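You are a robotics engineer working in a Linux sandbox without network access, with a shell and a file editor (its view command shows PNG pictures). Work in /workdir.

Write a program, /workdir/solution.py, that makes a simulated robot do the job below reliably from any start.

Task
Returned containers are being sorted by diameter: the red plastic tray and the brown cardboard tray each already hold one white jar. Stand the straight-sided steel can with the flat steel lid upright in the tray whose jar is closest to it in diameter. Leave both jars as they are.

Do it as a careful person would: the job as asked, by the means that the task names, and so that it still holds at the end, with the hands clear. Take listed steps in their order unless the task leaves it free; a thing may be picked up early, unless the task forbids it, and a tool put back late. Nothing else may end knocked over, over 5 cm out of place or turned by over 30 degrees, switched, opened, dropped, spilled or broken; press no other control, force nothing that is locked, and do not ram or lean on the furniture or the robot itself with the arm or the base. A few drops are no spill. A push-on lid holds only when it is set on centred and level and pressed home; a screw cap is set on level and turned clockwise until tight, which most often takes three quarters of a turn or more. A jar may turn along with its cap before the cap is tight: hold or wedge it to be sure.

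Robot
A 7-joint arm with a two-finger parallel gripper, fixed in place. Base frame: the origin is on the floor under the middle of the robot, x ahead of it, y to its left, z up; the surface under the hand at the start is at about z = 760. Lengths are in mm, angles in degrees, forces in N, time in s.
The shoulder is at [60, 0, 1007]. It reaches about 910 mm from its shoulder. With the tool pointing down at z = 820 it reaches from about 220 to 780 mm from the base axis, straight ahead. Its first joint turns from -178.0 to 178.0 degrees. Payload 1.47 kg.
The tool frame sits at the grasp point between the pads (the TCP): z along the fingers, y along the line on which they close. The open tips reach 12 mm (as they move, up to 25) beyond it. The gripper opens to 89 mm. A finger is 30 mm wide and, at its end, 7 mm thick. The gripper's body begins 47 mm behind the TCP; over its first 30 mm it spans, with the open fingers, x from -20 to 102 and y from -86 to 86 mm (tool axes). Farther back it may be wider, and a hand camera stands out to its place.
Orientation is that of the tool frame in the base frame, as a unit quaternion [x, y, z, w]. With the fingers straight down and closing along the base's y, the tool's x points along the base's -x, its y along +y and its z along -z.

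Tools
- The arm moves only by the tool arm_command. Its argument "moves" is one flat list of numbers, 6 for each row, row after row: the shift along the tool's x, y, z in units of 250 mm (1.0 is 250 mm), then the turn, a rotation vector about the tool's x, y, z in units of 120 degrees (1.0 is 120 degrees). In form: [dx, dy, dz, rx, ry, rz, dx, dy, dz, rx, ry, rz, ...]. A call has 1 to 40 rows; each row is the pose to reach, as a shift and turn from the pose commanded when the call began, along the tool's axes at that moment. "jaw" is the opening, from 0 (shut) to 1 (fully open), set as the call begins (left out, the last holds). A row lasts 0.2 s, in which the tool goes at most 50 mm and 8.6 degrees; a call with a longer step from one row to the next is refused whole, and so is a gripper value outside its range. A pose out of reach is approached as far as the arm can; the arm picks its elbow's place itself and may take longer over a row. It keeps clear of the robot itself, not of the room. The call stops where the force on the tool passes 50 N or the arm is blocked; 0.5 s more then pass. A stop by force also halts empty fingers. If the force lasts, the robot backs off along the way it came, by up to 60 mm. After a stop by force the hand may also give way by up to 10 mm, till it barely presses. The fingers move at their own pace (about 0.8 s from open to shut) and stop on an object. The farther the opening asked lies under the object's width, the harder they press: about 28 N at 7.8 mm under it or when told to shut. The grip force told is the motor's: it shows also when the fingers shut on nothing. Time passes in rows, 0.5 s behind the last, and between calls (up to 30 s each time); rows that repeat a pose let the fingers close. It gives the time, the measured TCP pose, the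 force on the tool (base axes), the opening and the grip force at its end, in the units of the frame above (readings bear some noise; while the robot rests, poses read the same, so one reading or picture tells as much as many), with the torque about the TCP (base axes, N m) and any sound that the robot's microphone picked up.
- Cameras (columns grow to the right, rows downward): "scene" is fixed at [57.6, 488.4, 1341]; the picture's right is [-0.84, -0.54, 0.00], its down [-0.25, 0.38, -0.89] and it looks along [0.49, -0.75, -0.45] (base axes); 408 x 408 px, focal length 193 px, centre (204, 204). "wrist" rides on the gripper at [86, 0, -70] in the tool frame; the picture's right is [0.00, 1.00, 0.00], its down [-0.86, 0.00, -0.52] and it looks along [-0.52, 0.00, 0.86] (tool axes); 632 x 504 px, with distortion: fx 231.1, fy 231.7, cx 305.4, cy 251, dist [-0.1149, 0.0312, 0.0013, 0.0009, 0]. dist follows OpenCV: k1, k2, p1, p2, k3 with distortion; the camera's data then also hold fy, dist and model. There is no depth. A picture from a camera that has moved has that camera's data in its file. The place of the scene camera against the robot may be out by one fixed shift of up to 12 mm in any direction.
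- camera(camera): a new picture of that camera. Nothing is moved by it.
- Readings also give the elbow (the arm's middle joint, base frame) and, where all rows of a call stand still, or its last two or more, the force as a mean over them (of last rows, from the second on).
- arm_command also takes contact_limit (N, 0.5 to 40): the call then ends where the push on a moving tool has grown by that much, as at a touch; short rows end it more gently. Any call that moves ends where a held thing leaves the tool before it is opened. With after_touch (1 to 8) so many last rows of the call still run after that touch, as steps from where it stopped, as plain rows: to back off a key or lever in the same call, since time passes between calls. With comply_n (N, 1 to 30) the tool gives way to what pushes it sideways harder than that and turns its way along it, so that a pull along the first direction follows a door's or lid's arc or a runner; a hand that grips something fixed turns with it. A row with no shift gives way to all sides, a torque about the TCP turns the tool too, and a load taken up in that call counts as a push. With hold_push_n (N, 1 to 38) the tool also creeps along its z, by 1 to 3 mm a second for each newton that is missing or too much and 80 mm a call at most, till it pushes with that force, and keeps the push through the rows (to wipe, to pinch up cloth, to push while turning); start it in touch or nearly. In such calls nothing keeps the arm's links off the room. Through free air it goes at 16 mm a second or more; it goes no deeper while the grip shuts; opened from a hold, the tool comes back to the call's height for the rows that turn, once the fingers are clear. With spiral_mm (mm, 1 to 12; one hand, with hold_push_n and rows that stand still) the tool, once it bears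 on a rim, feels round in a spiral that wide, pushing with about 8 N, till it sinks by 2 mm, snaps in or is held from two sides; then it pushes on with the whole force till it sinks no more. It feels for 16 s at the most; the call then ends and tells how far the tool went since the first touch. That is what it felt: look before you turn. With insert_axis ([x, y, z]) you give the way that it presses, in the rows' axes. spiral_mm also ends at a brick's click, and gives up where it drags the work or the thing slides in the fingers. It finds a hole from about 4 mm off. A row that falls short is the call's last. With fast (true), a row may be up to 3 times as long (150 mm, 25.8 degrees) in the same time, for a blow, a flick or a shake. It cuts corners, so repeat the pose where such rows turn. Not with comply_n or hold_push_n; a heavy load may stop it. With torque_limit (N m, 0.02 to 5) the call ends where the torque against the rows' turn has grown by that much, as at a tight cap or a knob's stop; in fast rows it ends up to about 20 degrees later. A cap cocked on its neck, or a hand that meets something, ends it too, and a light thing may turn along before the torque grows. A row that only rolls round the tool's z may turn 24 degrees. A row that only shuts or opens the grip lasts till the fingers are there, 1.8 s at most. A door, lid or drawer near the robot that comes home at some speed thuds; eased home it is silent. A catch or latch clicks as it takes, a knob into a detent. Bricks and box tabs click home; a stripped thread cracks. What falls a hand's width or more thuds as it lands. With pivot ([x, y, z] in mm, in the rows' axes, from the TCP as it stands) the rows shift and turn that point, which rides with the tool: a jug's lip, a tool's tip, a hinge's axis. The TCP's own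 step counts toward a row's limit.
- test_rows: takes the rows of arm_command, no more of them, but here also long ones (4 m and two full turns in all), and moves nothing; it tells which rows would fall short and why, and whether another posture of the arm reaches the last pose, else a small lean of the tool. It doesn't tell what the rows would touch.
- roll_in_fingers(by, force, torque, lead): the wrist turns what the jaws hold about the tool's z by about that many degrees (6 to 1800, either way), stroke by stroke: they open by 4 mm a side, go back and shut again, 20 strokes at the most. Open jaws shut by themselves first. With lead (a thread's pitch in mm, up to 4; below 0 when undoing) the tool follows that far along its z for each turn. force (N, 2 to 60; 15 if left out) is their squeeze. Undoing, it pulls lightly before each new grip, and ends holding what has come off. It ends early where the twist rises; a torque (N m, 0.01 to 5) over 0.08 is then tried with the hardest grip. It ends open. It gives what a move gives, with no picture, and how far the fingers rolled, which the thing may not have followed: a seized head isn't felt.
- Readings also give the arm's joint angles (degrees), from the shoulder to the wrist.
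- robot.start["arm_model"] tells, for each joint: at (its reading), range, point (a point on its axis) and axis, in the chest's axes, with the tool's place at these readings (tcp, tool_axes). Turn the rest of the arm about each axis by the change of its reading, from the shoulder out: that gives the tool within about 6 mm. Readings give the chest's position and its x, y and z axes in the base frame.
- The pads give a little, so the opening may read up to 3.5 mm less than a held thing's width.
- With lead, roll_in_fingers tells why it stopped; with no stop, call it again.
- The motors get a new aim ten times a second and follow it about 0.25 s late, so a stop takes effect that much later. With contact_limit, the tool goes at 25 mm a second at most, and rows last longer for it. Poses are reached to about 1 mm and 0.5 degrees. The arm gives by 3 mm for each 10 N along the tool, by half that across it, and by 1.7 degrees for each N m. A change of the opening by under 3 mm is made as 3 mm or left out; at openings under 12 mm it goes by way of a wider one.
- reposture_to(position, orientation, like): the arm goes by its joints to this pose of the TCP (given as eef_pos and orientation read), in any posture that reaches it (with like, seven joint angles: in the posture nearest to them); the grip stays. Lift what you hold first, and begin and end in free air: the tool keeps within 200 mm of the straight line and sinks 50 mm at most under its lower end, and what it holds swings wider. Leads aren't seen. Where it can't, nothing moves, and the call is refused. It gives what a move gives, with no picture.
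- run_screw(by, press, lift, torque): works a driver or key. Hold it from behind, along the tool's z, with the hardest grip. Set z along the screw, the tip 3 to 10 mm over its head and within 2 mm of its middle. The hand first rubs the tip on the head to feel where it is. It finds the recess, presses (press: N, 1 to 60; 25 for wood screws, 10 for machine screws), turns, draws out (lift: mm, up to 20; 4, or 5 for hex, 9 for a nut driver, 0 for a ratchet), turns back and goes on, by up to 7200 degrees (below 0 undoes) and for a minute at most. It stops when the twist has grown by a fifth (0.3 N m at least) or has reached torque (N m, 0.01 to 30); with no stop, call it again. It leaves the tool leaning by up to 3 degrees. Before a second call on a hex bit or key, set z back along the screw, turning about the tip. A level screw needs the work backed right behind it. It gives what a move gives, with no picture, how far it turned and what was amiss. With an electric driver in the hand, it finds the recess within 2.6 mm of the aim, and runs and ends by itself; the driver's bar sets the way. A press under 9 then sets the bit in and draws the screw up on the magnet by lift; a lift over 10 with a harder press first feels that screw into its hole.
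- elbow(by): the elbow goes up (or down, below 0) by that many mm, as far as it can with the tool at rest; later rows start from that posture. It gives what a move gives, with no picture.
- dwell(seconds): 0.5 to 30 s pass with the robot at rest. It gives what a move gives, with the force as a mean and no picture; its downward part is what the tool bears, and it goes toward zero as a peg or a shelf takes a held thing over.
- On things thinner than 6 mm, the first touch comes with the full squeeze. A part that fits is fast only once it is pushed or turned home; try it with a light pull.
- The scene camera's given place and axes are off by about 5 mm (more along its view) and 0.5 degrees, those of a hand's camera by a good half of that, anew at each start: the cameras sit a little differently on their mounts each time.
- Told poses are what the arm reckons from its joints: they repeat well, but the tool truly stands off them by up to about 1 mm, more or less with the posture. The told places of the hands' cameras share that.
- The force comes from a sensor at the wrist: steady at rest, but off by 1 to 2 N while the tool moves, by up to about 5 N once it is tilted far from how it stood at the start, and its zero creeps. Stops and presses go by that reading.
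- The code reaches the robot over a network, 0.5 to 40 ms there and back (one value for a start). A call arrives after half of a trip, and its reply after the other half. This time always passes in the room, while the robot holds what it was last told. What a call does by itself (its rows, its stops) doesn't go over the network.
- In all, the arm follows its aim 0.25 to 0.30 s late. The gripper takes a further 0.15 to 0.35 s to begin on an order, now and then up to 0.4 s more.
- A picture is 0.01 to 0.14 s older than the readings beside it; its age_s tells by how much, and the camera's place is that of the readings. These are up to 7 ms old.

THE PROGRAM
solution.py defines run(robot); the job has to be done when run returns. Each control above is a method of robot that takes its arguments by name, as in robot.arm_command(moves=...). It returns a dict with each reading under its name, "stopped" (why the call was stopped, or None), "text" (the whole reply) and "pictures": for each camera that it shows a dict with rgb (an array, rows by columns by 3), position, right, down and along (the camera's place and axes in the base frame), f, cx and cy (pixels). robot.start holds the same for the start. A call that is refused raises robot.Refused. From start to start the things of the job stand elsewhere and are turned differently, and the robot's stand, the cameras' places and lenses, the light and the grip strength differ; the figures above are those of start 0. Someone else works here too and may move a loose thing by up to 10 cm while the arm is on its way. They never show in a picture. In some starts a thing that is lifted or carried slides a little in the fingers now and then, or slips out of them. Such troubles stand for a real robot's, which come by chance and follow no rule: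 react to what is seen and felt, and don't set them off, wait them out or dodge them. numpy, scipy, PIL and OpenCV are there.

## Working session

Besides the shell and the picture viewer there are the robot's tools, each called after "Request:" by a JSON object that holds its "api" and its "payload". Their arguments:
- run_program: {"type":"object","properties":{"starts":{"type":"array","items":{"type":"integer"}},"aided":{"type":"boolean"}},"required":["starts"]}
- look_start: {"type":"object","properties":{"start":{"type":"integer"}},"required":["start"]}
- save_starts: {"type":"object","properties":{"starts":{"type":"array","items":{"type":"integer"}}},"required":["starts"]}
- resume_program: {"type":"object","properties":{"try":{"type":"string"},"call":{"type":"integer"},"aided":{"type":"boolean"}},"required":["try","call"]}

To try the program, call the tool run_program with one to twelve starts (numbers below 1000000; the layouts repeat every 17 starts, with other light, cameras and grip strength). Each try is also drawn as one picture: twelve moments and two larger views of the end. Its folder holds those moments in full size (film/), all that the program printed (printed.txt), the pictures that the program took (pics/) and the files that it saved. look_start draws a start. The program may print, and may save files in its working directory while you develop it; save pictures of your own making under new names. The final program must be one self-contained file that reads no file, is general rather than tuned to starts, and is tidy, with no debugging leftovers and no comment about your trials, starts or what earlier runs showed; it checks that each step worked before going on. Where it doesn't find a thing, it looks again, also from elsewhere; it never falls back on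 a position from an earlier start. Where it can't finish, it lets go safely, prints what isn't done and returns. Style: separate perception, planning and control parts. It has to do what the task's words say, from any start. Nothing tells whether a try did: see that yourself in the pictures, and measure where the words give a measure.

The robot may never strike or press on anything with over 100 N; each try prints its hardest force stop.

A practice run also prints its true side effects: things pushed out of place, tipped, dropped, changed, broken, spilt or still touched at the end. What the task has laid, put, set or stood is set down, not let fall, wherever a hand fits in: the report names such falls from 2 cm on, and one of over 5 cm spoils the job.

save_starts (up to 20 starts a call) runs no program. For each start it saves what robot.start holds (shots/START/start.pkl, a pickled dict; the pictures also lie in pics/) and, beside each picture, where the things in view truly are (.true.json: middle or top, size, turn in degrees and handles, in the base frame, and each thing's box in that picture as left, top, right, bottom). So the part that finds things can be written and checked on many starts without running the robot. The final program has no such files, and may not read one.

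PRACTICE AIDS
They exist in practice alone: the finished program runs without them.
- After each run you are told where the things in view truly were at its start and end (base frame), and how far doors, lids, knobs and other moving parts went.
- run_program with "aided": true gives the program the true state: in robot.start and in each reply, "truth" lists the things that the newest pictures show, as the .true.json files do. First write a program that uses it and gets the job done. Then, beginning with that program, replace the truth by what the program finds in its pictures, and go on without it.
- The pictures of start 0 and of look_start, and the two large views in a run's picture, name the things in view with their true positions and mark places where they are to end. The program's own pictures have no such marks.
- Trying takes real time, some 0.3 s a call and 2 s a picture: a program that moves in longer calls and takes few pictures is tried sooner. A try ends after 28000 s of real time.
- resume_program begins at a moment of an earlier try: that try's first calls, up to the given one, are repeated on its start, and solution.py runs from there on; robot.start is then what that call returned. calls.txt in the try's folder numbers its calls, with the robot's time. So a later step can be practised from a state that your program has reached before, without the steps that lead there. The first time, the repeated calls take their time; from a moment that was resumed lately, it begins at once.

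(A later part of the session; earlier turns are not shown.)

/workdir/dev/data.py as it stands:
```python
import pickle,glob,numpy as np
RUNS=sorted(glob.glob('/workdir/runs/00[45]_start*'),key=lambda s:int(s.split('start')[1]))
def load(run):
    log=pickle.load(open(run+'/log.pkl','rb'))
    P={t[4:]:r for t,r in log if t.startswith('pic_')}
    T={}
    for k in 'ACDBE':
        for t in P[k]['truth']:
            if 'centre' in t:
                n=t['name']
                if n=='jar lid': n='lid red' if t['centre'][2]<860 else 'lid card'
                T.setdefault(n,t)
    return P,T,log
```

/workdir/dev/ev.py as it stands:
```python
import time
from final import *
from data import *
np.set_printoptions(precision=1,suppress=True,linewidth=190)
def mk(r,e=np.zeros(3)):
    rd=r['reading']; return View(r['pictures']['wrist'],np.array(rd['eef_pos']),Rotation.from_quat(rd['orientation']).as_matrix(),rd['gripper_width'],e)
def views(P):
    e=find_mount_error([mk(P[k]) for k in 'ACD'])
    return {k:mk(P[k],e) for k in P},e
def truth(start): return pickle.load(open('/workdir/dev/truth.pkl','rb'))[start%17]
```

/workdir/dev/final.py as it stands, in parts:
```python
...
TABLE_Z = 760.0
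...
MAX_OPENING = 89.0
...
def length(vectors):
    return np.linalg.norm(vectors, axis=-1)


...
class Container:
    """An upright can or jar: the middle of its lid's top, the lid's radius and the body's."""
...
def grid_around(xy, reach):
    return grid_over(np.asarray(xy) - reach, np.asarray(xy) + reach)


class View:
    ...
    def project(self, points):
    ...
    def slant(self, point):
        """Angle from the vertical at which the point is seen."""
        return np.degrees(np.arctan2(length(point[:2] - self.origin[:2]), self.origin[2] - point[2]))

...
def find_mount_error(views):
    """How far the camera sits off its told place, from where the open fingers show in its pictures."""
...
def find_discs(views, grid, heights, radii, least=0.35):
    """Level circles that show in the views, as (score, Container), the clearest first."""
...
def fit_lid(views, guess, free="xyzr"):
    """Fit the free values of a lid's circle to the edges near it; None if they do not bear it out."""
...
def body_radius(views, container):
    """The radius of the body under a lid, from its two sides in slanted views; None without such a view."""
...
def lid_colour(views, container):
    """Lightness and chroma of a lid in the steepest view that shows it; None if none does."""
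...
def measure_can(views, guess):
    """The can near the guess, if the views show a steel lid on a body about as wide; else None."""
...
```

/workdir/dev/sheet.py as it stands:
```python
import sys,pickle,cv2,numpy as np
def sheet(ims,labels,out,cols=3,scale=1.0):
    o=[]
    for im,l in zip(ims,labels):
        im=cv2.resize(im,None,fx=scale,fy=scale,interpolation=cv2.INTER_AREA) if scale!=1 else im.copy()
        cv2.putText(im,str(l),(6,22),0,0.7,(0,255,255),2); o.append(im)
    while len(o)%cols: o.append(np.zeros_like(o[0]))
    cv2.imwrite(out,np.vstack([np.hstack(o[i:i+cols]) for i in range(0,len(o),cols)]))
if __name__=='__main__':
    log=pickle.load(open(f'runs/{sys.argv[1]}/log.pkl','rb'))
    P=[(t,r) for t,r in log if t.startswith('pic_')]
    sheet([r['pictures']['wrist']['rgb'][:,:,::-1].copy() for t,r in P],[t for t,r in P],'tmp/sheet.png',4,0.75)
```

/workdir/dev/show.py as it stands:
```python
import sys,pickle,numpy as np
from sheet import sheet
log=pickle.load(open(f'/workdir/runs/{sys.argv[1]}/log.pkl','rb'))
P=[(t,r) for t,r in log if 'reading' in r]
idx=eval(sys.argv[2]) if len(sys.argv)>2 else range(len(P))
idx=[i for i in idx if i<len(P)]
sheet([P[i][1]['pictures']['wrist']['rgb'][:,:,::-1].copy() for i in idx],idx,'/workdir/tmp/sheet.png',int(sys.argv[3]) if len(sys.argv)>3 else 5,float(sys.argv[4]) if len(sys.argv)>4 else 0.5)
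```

Request:
{"api": "run_program", "payload": {"starts": [111,112,116,107,115,105]}}

```text
start 111: the program ran to its end; ended at 154 s after 95 calls; force stops 0; side effects: none; picture: runs/007_start111/film.png
truly, at the start (base frame, mm): spare wash pot middle [280.0, 170.0, 815.0], turned -160.0 degrees; card tray top [705.0, 108.0, 764.0], turned -107.0 degrees; taped weight middle [400.0, 380.0, 844.0], turned 143.0 degrees; pot lid middle [280.0, 170.0, 866.0], turned -160.0 degrees; glass sheet middle [400.0, 428.0, 772.0], turned 92.0 degrees; glass sheet middle [400.0, 420.0, 764.0], turned 92.0 degrees; jar lid middle [637.0, 123.0, 873.0], turned -107.0 degrees; reagent jar middle [637.0, 123.0, 820.0], turned -107.0 degrees; taped weight middle [740.0, 350.0, 836.0], turned 144.0 degrees
truly, at the end (base frame, mm): spare wash pot middle [742.0, 98.0, 819.0], turned -160.0 degrees; card tray top [705.0, 108.0, 764.0], turned -107.0 degrees; jar lid middle [637.0, 123.0, 873.0], turned -107.0 degrees; pot lid middle [742.0, 98.0, 870.0], turned -160.0 degrees; reagent jar middle [637.0, 123.0, 820.0], turned -107.0 degrees; card tray middle [705.0, 108.0, 810.0], turned -107.0 degrees; taped weight middle [740.0, 350.0, 836.0], turned 144.0 degrees; webbing bundle middle [740.0, -107.0, 824.0], turned 179.0 degrees; glass sheet middle [740.0, 390.0, 764.0], turned 92.0 degrees; webbing bundle middle [629.0, -180.0, 864.0], turned 92.0 degrees; webbing bundle middle [740.0, -180.0, 864.0], turned 91.0 degrees; webbing bundle middle [740.0, -180.0, 824.0], turned -179.0 degrees; webbing bundle middle [851.0, -180.0, 864.0], turned 89.0 degrees; sample crate middle [740.0, -180.0, 822.0], turned 90.0 degrees; taped weight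 middle [400.0, 380.0, 844.0], turned 143.0 degrees
Done: the can (73 mm) stands in the cardboard tray; jars: 91 mm in the red tray, 73 mm in the cardboard tray.

start 112: the program ran to its end; ended at 146 s after 73 calls; force stops 0; side effects: none; picture: runs/007_start112/film.png
truly, at the start (base frame, mm): spare wash pot middle [324.0, -69.0, 815.0], turned 91.0 degrees; card tray top [784.0, 74.0, 764.0], turned 99.0 degrees; webbing bundle middle [579.0, -230.0, 864.0], turned 92.0 degrees; jar lid middle [340.0, -250.0, 853.0], turned 90.0 degrees; pot lid middle [324.0, -69.0, 866.0], turned 91.0 degrees; trim jar middle [340.0, -250.0, 810.0], turned 90.0 degrees; webbing bundle middle [690.0, -230.0, 864.0], turned 91.0 degrees; webbing bundle middle [579.0, -230.0, 784.0], turned 90.0 degrees; reject tray middle [340.0, -250.0, 790.0], turned 90.0 degrees; webbing bundle middle [690.0, -230.0, 824.0], turned -179.0 degrees; webbing bundle middle [690.0, -303.0, 824.0], turned 178.0 degrees; webbing bundle middle [690.0, -157.0, 824.0], turned 179.0 degrees; sample crate middle [690.0, -230.0, 822.0], turned 90.0 degrees; webbing bundle middle [690.0, -230.0, 784.0], turned 92.0 degrees; webbing bundle middle [549.0, -535.0, 864.0], turned 88.0 degrees; webbing bundle middle [660.0, -465.0, 824.0], turned 179.0 degrees
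truly, at the end (base frame, mm): spare wash pot middle [735.0, 68.0, 819.0], turned -179.0 degrees; card tray top [784.0, 74.0, 764.0], turned 99.0 degrees; pot lid middle [735.0, 68.0, 870.0], turned -179.0 degrees; jar lid middle [852.0, 90.0, 873.0], turned 99.0 degrees; card tray middle [784.0, 74.0, 810.0], turned 99.0 degrees; taped weight middle [690.0, 300.0, 836.0], turned 144.0 degrees; reagent jar middle [852.0, 90.0, 820.0], turned 99.0 degrees; webbing bundle middle [690.0, -157.0, 824.0], turned 179.0 degrees; glass sheet middle [690.0, 340.0, 764.0], turned 92.0 degrees; webbing bundle middle [690.0, -230.0, 864.0], turned 91.0 degrees; webbing bundle middle [579.0, -230.0, 864.0], turned 92.0 degrees; webbing bundle middle [801.0, -230.0, 864.0], turned 89.0 degrees; webbing bundle middle [690.0, -230.0, 824.0], turned -179.0 degrees; sample crate middle [690.0, -230.0, 822.0], turned 90.0 degrees; taped weight middle [350.0, 330.0, 844.0], turned 143.0 degrees
Looking again: the can is no longer under the hand.
Looking again: the can is no longer under the hand.
Done: the can (73 mm) stands in the cardboard tray; jars: 91 mm in the red tray, 72 mm in the cardboard tray.

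start 116: the program ran to its end; ended at 225 s after 101 calls; force stops 0; side effects: none; picture: runs/007_start116/film.png
truly, at the start (base frame, mm): spare wash pot middle [270.0, -46.0, 815.0], turned -62.0 degrees; jar lid middle [340.0, -250.0, 853.0], turned 90.0 degrees; webbing bundle middle [579.0, -230.0, 864.0], turned 92.0 degrees; trim jar middle [340.0, -250.0, 810.0], turned 90.0 degrees; reject tray middle [340.0, -250.0, 790.0], turned 90.0 degrees; webbing bundle middle [579.0, -230.0, 784.0], turned 90.0 degrees; webbing bundle middle [549.0, -535.0, 864.0], turned 88.0 degrees; webbing bundle middle [690.0, -230.0, 864.0], turned 91.0 degrees; webbing bundle middle [690.0, -303.0, 824.0], turned 178.0 degrees; webbing bundle middle [690.0, -230.0, 824.0], turned -179.0 degrees; webbing bundle middle [660.0, -465.0, 824.0], turned 179.0 degrees; pot lid middle [270.0, -46.0, 866.0], turned -62.0 degrees; sample crate middle [690.0, -230.0, 822.0], turned 90.0 degrees; webbing bundle middle [690.0, -157.0, 824.0], turned 179.0 degrees; webbing bundle middle [549.0, -535.0, 784.0], turned 92.0 degrees; webbing bundle middle [690.0, -230.0, 784.0], turned 92.0 degrees
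truly, at the end (base frame, mm): spare wash pot middle [270.0, -46.0, 815.0], turned -62.0 degrees; pot lid middle [270.0, -46.0, 866.0], turned -62.0 degrees; jar lid middle [340.0, -250.0, 853.0], turned 90.0 degrees; trim jar middle [340.0, -250.0, 810.0], turned 90.0 degrees; reject tray middle [340.0, -250.0, 790.0], turned 90.0 degrees; webbing bundle middle [579.0, -230.0, 864.0], turned 92.0 degrees; taped weight middle [350.0, 330.0, 844.0], turned 143.0 degrees
Looking again: the can is no longer under the hand.
Looking again: the can is no longer under the hand.
Looking again: the can is no longer under the hand.
Looking again: the can is no longer under the hand.
Looking again: the can is no longer under the hand.
Looking again: the can is no longer under the hand.
Not done: the can is not known to stand in its tray (the can is no longer under the hand).

start 107: the program ran to its end; ended at 147 s after 86 calls; force stops 0; side effects: none; picture: runs/007_start107/film.png
truly, at the start (base frame, mm): spare wash pot middle [311.0, 127.0, 815.0], turned 170.0 degrees; card tray top [715.0, 106.0, 764.0], turned 98.0 degrees; pot lid middle [311.0, 127.0, 866.0], turned 170.0 degrees; webbing bundle middle [579.0, -180.0, 864.0], turned 92.0 degrees; card tray middle [715.0, 106.0, 810.0], turned 98.0 degrees; jar lid middle [340.0, -200.0, 853.0], turned 90.0 degrees; webbing bundle middle [690.0, -107.0, 824.0], turned 179.0 degrees; jar lid middle [784.0, 121.0, 873.0], turned 98.0 degrees; taped weight middle [350.0, 380.0, 844.0], turned 143.0 degrees; webbing bundle middle [579.0, -180.0, 784.0], turned 90.0 degrees; trim jar middle [340.0, -200.0, 810.0], turned 90.0 degrees; webbing bundle middle [690.0, -180.0, 864.0],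 turned 91.0 degrees; reagent jar middle [784.0, 121.0, 820.0], turned 98.0 degrees; reject tray middle [340.0, -200.0, 790.0], turned 90.0 degrees; webbing bundle middle [690.0, -180.0, 824.0], turned -179.0 degrees; taped weight middle [690.0, 350.0, 836.0], turned 144.0 degrees
truly, at the end (base frame, mm): spare wash pot middle [311.0, 127.0, 815.0], turned 170.0 degrees; card tray top [715.0, 106.0, 764.0], turned 98.0 degrees; pot lid middle [311.0, 127.0, 866.0], turned 170.0 degrees; taped weight middle [350.0, 380.0, 844.0], turned 143.0 degrees; jar lid middle [340.0, -200.0, 853.0], turned 90.0 degrees; glass sheet middle [350.0, 420.0, 764.0], turned 92.0 degrees; glass sheet middle [350.0, 428.0, 772.0], turned 92.0 degrees; trim jar middle [340.0, -200.0, 810.0], turned 90.0 degrees; reject tray middle [340.0, -200.0, 790.0], turned 90.0 degrees; webbing bundle middle [579.0, -180.0, 864.0], turned 92.0 degrees
Looking again: the can is no longer under the hand.
Looking again: the can is no longer under the hand.
Looking again: the can is no longer under the hand.
Looking again: the can is no longer under the hand.
Looking again: the can is no longer under the hand.
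Looking again: the can is no longer under the hand.
Not done: the can is not known to stand in its tray (the can is no longer under the hand).

start 115: the program ran to its end; ended at 582 s after 346 calls; force stops 0; side effects: none; picture: runs/007_start115/film.png
truly, at the start (base frame, mm): spare wash pot middle [302.0, 73.0, 815.0], turned 167.0 degrees; taped weight middle [350.0, 330.0, 844.0], turned 143.0 degrees; glass sheet middle [350.0, 378.0, 772.0], turned 92.0 degrees; glass sheet middle [350.0, 370.0, 764.0], turned 92.0 degrees; pot lid middle [302.0, 73.0, 866.0], turned 167.0 degrees; taped weight middle [690.0, 300.0, 836.0], turned 144.0 degrees; glass sheet middle [690.0, 340.0, 764.0], turned 92.0 degrees
truly, at the end (base frame, mm): spare wash pot middle [302.0, 73.0, 815.0], turned 167.0 degrees; webbing bundle middle [690.0, -230.0, 864.0], turned 91.0 degrees; webbing bundle middle [690.0, -303.0, 824.0], turned 178.0 degrees; webbing bundle middle [801.0, -230.0, 864.0], turned 89.0 degrees; webbing bundle middle [690.0, -230.0, 824.0], turned -179.0 degrees; webbing bundle middle [579.0, -230.0, 864.0], turned 92.0 degrees; sample crate middle [690.0, -230.0, 822.0], turned 90.0 degrees; webbing bundle middle [660.0, -465.0, 824.0], turned 179.0 degrees; webbing bundle middle [690.0, -230.0, 784.0], turned 92.0 degrees; webbing bundle middle [771.0, -535.0, 864.0], turned 90.0 degrees; webbing bundle middle [801.0, -230.0, 784.0], turned 88.0 degrees; webbing bundle middle [660.0, -535.0, 864.0], turned 91.0 degrees; webbing bundle middle [660.0, -535.0, 824.0], turned -178.0 degrees; webbing bundle middle [579.0, -230.0, 784.0], turned 90.0 degrees; sample crate middle [660.0, -535.0, 820.0], turned 90.0 degrees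; webbing bundle middle [771.0, -535.0, 784.0], turned 89.0 degrees
Looking again: the can is not found standing.
Looking again: the can is not found standing.
Looking again: the can is not found standing.
Looking again: the can is not found standing.
Looking again: the can is not found standing.
Looking again: the can is not found standing.
Not done: the can is not known to stand in its tray (the can is not found standing).

start 105: the program ran to its end; ended at 126 s after 78 calls; force stops 0; side effects: none; picture: runs/007_start105/film.png
truly, at the start (base frame, mm): spare wash pot middle [329.0, 116.0, 815.0], turned -72.0 degrees; taped weight middle [400.0, 380.0, 844.0], turned 143.0 degrees; glass sheet middle [400.0, 428.0, 772.0], turned 92.0 degrees; glass sheet middle [400.0, 420.0, 764.0], turned 92.0 degrees; pot lid middle [329.0, 116.0, 866.0], turned -72.0 degrees
truly, at the end (base frame, mm): spare wash pot middle [887.0, 102.0, 819.0], turned -157.0 degrees; card tray top [837.0, 108.0, 764.0], turned -104.0 degrees; jar lid middle [768.0, 120.0, 873.0], turned -104.0 degrees; pot lid middle [887.0, 102.0, 870.0], turned -157.0 degrees; reagent jar middle [768.0, 120.0, 820.0], turned -104.0 degrees; taped weight middle [740.0, 350.0, 836.0], turned 144.0 degrees; card tray middle [837.0, 108.0, 810.0], turned -104.0 degrees; glass sheet middle [740.0, 390.0, 764.0], turned 92.0 degrees; webbing bundle middle [740.0, -107.0, 824.0], turned 179.0 degrees; webbing bundle middle [851.0, -180.0, 864.0], turned 89.0 degrees; webbing bundle middle [740.0, -180.0, 864.0], turned 91.0 degrees; steel ruler middle [1150.0, 430.0, 811.0], turned 90.0 degrees; webbing bundle middle [740.0, -180.0, 824.0], turned -179.0 degrees
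Done: the can (72 mm) stands in the cardboard tray; jars: 90 mm in the red tray, 72 mm in the cardboard tray.
```

```bash
cd /workdir/dev && grep PIC ../runs/007_start107/dev.txt | head -40; python3 show.py 007_start107 "[0,1,2]+list(range(9,26))" 5 0.5
```

```text
PIC 0 look<look_from<survey<first_look
PIC 1 look<look_from<survey<first_look
PIC 2 look<look_from<survey<first_look
PIC 3 look<look_from<look_round<find_tray
PIC 4 look<look_from<look_round<find_tray
PIC 5 look<look_from<look_round<find_tray
PIC 6 look<look_from<look_round<find_tray
PIC 7 look<look_from<look_round<find_tray
PIC 8 look<look_from<look_round<find_tray
PIC 9 look<look_from<look_round<find_tray
PIC 10 look<look_from<look_round<find_tray
PIC 11 look<look_from<look_round<find_tray
PIC 12 look<look_from<look_round<inspect_can<find_can
PIC 13 look<look_from<look_round<inspect_can<find_can
PIC 14 look<look_from<look_round<inspect_can<find_can
PIC 15 look<look_from<look_round<inspect_can<find_can
PIC 16 look<look_from<look_round<inspect_can<find_can
PIC 17 look<look_from<look_round<inspect_can<find_can
PIC 18 look<pick
PIC 19 look<look_from<look_round<inspect_can<find_can
PIC 20 look<look_from<look_round<inspect_can<find_can
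PIC 21 look<look_from<look_round<inspect_can<find_can
PIC 22 look<pick
PIC 23 look<look_from<look_round<inspect_can<find_can
PIC 24 look<look_from<look_round<inspect_can<find_can
PIC 25 look<look_from<look_round<inspect_can<find_can
PIC 26 look<pick
PIC 27 look<look_from<look_round<inspect_can<find_can
PIC 28 look<look_from<look_round<inspect_can<find_can
PIC 29 look<look_from<look_round<inspect_can<find_can
PIC 30 look<pick
PIC 31 look<look_from<look_round<inspect_can<find_can
PIC 32 look<look_from<look_round<inspect_can<find_can
PIC 33 look<look_from<look_round<inspect_can<find_can
PIC 34 look<pick
PIC 35 look<look_from<look_round<inspect_can<find_can
PIC 36 look<look_from<look_round<inspect_can<find_can
PIC 37 look<look_from<look_round<inspect_can<find_can
PIC 38 look<pick
```

View /workdir/tmp/sheet.png

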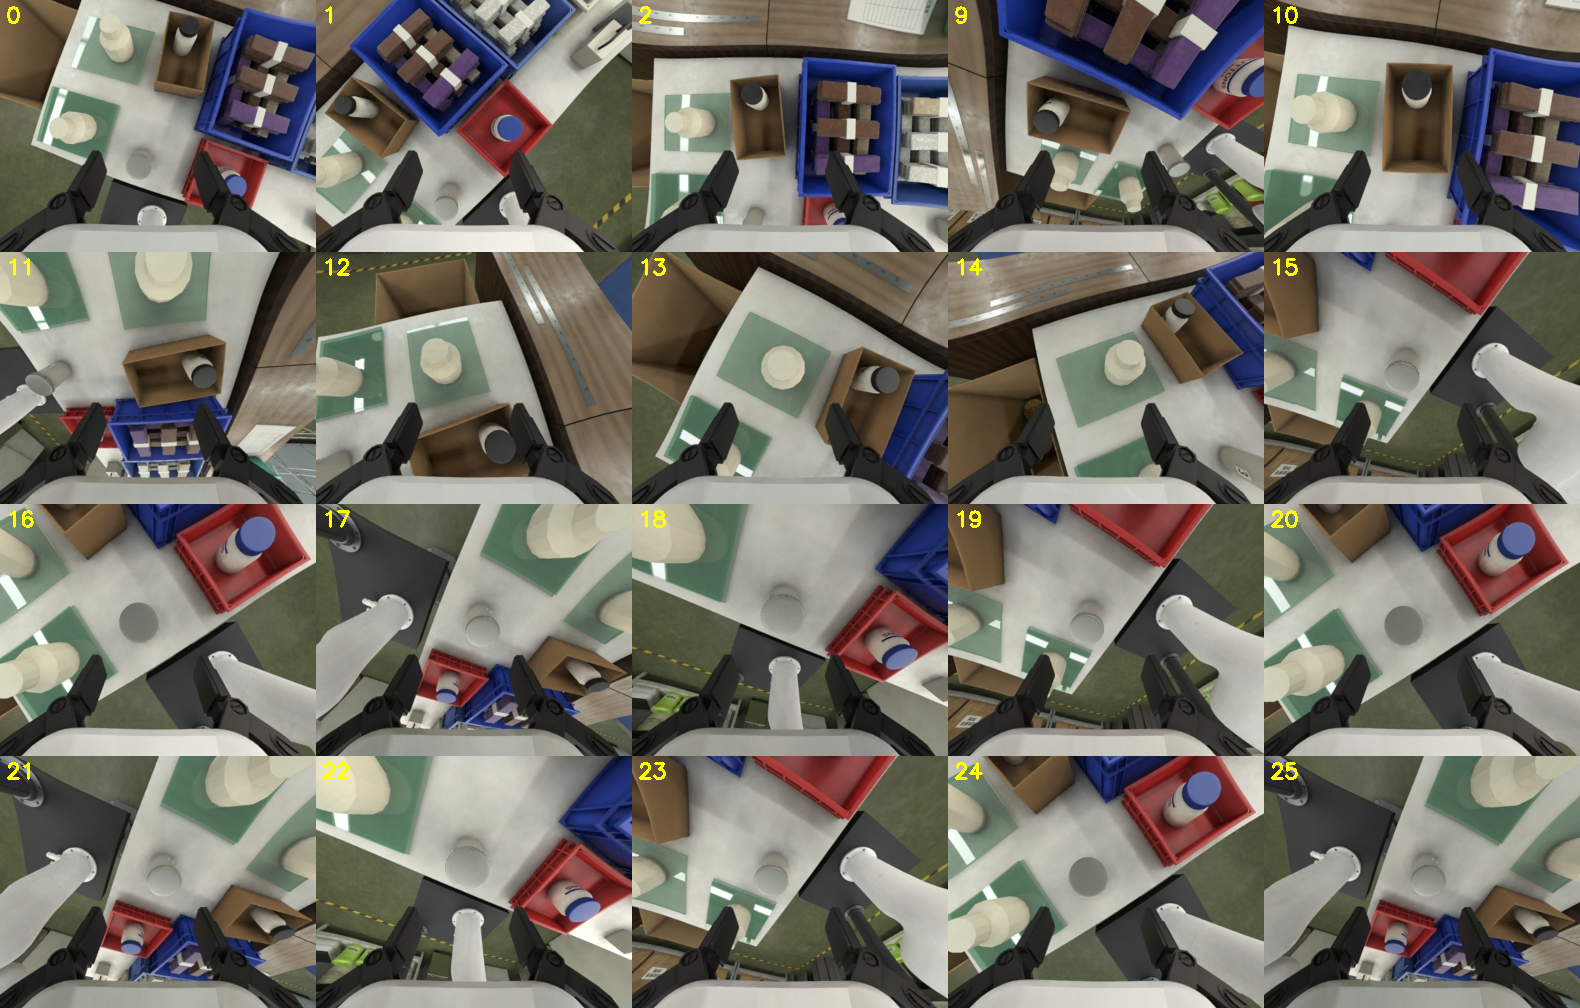

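```bash
cd /workdir/dev && cat >> ev.py <<'E'
def loadrun(run):
    import glob
    d=glob.glob('/workdir/runs/*'+run)[-1] if not run.startswith('/') else run
    log=pickle.load(open(d+'/log.pkl','rb'))
    P=[(t,r) for t,r in log if 'reading' in r]
    e=find_mount_error([mk(r) for t,r in P[:3]])
    if e is None: e=np.zeros(3)
    return [mk(r,e) for t,r in P],[t for t,r in P],truth(int(d.split('start')[1])),e
def crop(v,p,half=70,scale=3,stretch=True):
    c=v.project(np.array(p,float)).astype(int)
    im=cv2.copyMakeBorder(v.picture['rgb'],half,half,half,half,cv2.BORDER_CONSTANT)
    c=np.clip(c,0,[631,503])
    im=im[c[1]:c[1]+2*half,c[0]:c[0]+2*half,::-1]
    return cv2.resize(im,None,fx=scale,fy=scale,interpolation=cv2.INTER_CUBIC)
E
cat sheet.py; python3 - <<'E'
from ev import *
from sheet import sheet
ims=[];lab=[]
for run in ['start107','start116','start112','start115']:
    V,tags,T,e=loadrun(run)
    c=np.array(T['pot lid']['centre']); print(run,e,c)
    idx=[i for i,t in enumerate(tags) if 'pick' in t][:2]
    if not idx: idx=[1,2]
    near=[i for i,t in enumerate(tags) if 'inspect' in t and length(V[i].origin[:2]-c[:2])<200][:3]
    for i in [0]+idx+near[:2]:
        ims.append(crop(V[i],c,70,2.2)); lab.append(f'{run[5:]}:{i} s{V[i].slant(c):.0f}')
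    while len(ims)%5: ims.append(ims[-1]*0); lab.append('')
sheet(ims,lab,'/workdir/tmp/sheet.png',5,1.0)
E
```

```text
import sys,pickle,cv2,numpy as np
def sheet(ims,labels,out,cols=3,scale=1.0):
    o=[]
    for im,l in zip(ims,labels):
        im=cv2.resize(im,None,fx=scale,fy=scale,interpolation=cv2.INTER_AREA) if scale!=1 else im.copy()
        cv2.putText(im,str(l),(6,22),0,0.7,(0,255,255),2); o.append(im)
    while len(o)%cols: o.append(np.zeros_like(o[0]))
    cv2.imwrite(out,np.vstack([np.hstack(o[i:i+cols]) for i in range(0,len(o),cols)]))
if __name__=='__main__':
    log=pickle.load(open(f'runs/{sys.argv[1]}/log.pkl','rb'))
    P=[(t,r) for t,r in log if t.startswith('pic_')]
    sheet([r['pictures']['wrist']['rgb'][:,:,::-1].copy() for t,r in P],[t for t,r in P],'tmp/sheet.png',4,0.75)
start107 [2.  3.2 3.4] [311. 127. 866.]
start116 [ 4.   1.6 -5.8] [270. -46. 866.]
start112 [ 0.3  2.3 -0.8] [324. -69. 866.]
start115 [ 1.4 -0.7 -0.8] [302.  73. 866.]
```

View /workdir/tmp/sheet.png

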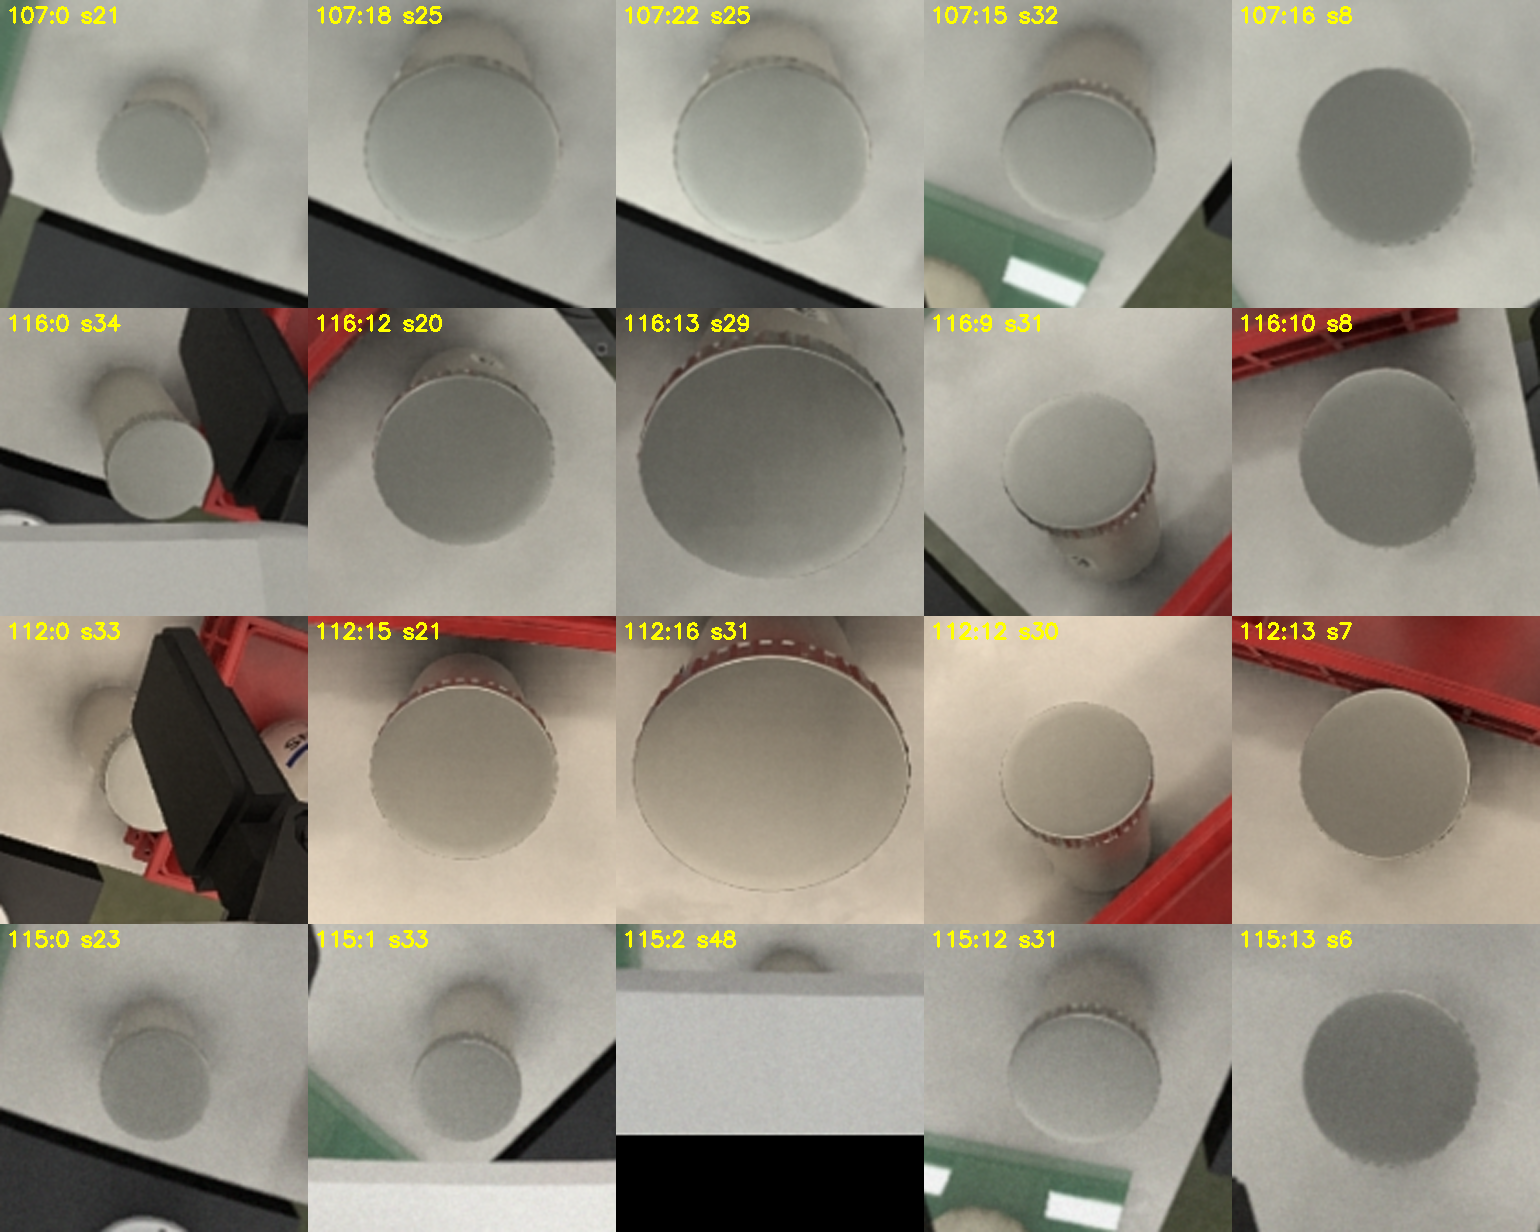

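```bash
cd /workdir/dev && python3 - <<'E'
from ev import *
import final
for run in ['start107','start116','start112']:
    V,tags,T,e=loadrun(run)
    c=np.array(T['pot lid']['centre'])+[0,0,7]
    for i in [i for i,t in enumerate(tags) if 'pick' in t][:4]:
        can=measure_can([V[j] for j in (i-2,i-3,i-1)],Container(c,39)) if 'inspect' in tags[i-1] else can
        grid=grid_around(can.xy,130+39)
        d=find_discs([V[i]],grid,[can.top[2]],[can.lid_radius],least=0.1)[:2]
        print(run,i,can,[(round(s,2),x.top-c) for s,x in d], fit_lid([V[i]],replace(can,top=d[0][1].top),'xy'))
V,tags,T,e=loadrun('start115')
c=np.array(T['pot lid']['centre'])+[0,0,7]
vs=[V[13],V[12],V[14]]
d=find_discs(vs,grid_around(c[:2],170),TABLE_Z + np.arange(75, 150, 8), np.arange(30, MAX_OPENING / 2, 3), least=0.25)
for s,x in d: 
    f=fit_lid(vs,x)
    print(s,x,lid_colour(vs,x),f, f and body_radius(vs,f))
E
```

```text
start107 18 Container(top=array([311.3, 127.3, 871.3]), lid_radius=np.float64(39.60066871925582), radius=38.35066871925582) [(np.float64(0.69), array([-114.7,  -60.7,   -1.7])), (np.float64(0.62), array([ 3.3,  1.3, -1.7]))] None
start107 22 Container(top=array([311.2, 127.3, 871.6]), lid_radius=np.float64(39.541929822496435), radius=37.541929822496435) [(np.float64(0.7), array([-116.8,  -60.7,   -1.4])), (np.float64(0.65), array([ 3.2,  1.3, -1.4]))] None
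start107 26 Container(top=array([311.3, 127.1, 870.9]), lid_radius=np.float64(39.5684496346289), radius=38.5684496346289) [(np.float64(0.69), array([-118.7,  -60.9,   -2.1])), (np.float64(0.62), array([ 5.3,  1.1, -2.1]))] None
start107 30 Container(top=array([311.6, 127.7, 870.6]), lid_radius=np.float64(39.72601757140052), radius=38.47601757140052) [(np.float64(0.71), array([-118.4,  -60.3,   -2.4])), (np.float64(0.6), array([ 3.6,  1.7, -2.4]))] None
start116 12 Container(top=array([269.7, -47.8, 868.7]), lid_radius=np.float64(39.909780288037155), radius=35.909780288037155) [(np.float64(0.83), array([-1.3,  1.2, -4.3])), (np.float64(0.78), array([-153.3,    7.2,   -4.3]))] Container(top=array([269.4, -46.1, 868.7]), lid_radius=np.float64(39.909780288037155), radius=35.909780288037155)
start116 13 Container(top=array([269.7, -47.8, 868.7]), lid_radius=np.float64(39.909780288037155), radius=35.909780288037155) [(np.float64(0.77), array([-1.3,  1.2, -4.3])), (np.float64(0.51), array([-145.3,   -0.8,   -4.3]))] None
start116 17 Container(top=array([269.3, -47.5, 869.2]), lid_radius=np.float64(39.81737640646812), radius=35.81737640646812) [(np.float64(0.84), array([-1.7, -0.5, -3.8])), (np.float64(0.77), array([-151.7,    7.5,   -3.8]))] Container(top=array([269.5, -46.5, 869.2]), lid_radius=np.float64(39.81737640646812), radius=35.81737640646812)
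start116 18 Container(top=array([269.3, -47.5, 869.2]), lid_radius=np.float64(39.81737640646812), radius=35.81737640646812) [(np.float64(0.74), array([-1.7, -0.5, -3.8])), (np.float64(0.5), array([-143.7,    1.5,   -3.8]))] None
start112 15 Container(top=array([323.1, -69.2, 873. ]), lid_radius=np.float64(39.33138212142324), radius=35.83138212142324) [(np.float64(0.84), array([0.1, 0.8, 0. ])), (np.float64(0.8), array([-157.9,   12.8,    0. ]))] Container(top=array([324.3, -68.1, 873. ]), lid_radius=np.float64(39.33138212142324), radius=35.83138212142324)
start112 16 Container(top=array([323.1, -69.2, 873. ]), lid_radius=np.float64(39.33138212142324), radius=35.83138212142324) [(np.float64(0.7), array([0.1, 0.8, 0. ])), (np.float64(0.54), array([ 64.1, -95.2,   0. ]))] None
start112 20 Container(top=array([323.4, -68.8, 873.6]), lid_radius=np.float64(39.24914668283802), radius=35.49914668283802) [(np.float64(0.84), array([0.4, 1.2, 0.6])), (np.float64(0.8), array([-157.6,   11.2,    0.6]))] Container(top=array([324.5, -68.3, 873.6]), lid_radius=np.float64(39.24914668283802), radius=35.49914668283802)
start112 21 Container(top=array([323.4, -68.8, 873.6]), lid_radius=np.float64(39.24914668283802), radius=35.49914668283802) [(np.float64(0.72), array([0.4, 1.2, 0.6])), (np.float64(0.54), array([ 64.4, -98.8,   0.6]))] None
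0.7575645446777344 Container(top=array([300.,  73., 867.]), lid_radius=np.float64(42.0), radius=0.0) (np.float32(49.970615), np.float32(1.3092026)) None None
0.5250937938690186 Container(top=array([306., -97., 907.]), lid_radius=np.float64(30.0), radius=0.0) (np.float32(41.521805), np.float32(6.143464)) None None
0.47744256258010864 Container(top=array([148., -25., 867.]), lid_radius=np.float64(42.0), radius=0.0) (np.float32(28.357027), np.float32(2.1472464)) None None
0.44150325655937195 Container(top=array([188., -87., 875.]), lid_radius=np.float64(30.0), radius=0.0) (np.float32(26.508308), np.float32(1.5032544)) None None
0.36038634181022644 Container(top=array([144.,  91., 907.]), lid_radius=np.float64(30.0), radius=0.0) (np.float32(74.48155), np.float32(2.451012)) None None
0.3581193685531616 Container(top=array([268., 243., 835.]), lid_radius=np.float64(33.0), radius=0.0) (np.float32(48.516525), np.float32(16.61465)) None None
0.3508184254169464 Container(top=array([466., -41., 859.]), lid_radius=np.float64(42.0), radius=0.0) (np.float32(64.95099), np.float32(1.6006678)) None None
0.3472886085510254 Container(top=array([432., -93., 907.]), lid_radius=np.float64(30.0), radius=0.0) (np.float32(19.576324), np.float32(40.00177)) None None
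0.3389638066291809 Container(top=array([260., -97., 867.]), lid_radius=np.float64(30.0), radius=0.0) (np.float32(52.912407), np.float32(2.2956316)) None None
0.3352368175983429 Container(top=array([332., 243., 843.]), lid_radius=np.float64(30.0), radius=0.0) (np.float32(47.748833), np.float32(15.68714)) None None
0.32090434432029724 Container(top=array([158.,  29., 907.]), lid_radius=np.float64(36.0), radius=0.0) (np.float32(72.1344), np.float32(2.5062466)) None None
0.29766419529914856 Container(top=array([132.,  19., 859.]), lid_radius=np.float64(42.0), radius=0.0) (np.float32(71.83663), np.float32(2.5539)) None None
0.293906569480896 Container(top=array([276., 125., 907.]), lid_radius=np.float64(30.0), radius=0.0) (np.float32(72.187874), np.float32(0.68465596)) None None
0.2923189103603363 Container(top=array([460.,  15., 907.]), lid_radius=np.float64(30.0), radius=0.0) (np.float32(78.04739), np.float32(0.4772352)) None None
0.2718775272369385 Container(top=array([374., -85., 891.]), lid_radius=np.float64(39.0), radius=0.0) (np.float32(60.399933), np.float32(1.581972)) None None
0.2704840302467346 Container(top=array([420.,  17., 907.]), lid_radius=np.float64(30.0), radius=0.0) (np.float32(83.22551), np.float32(0.48523661)) None None
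0.2693599760532379 Container(top=array([398., 197., 851.]), lid_radius=np.float64(30.0), radius=0.0) (np.float32(86.394745), np.float32(0.16482237)) None None
0.2595130503177643 Container(top=array([334., 175., 907.]), lid_radius=np.float64(36.0), radius=0.0) (np.float32(83.52061), np.float32(0.12781301)) None None
```

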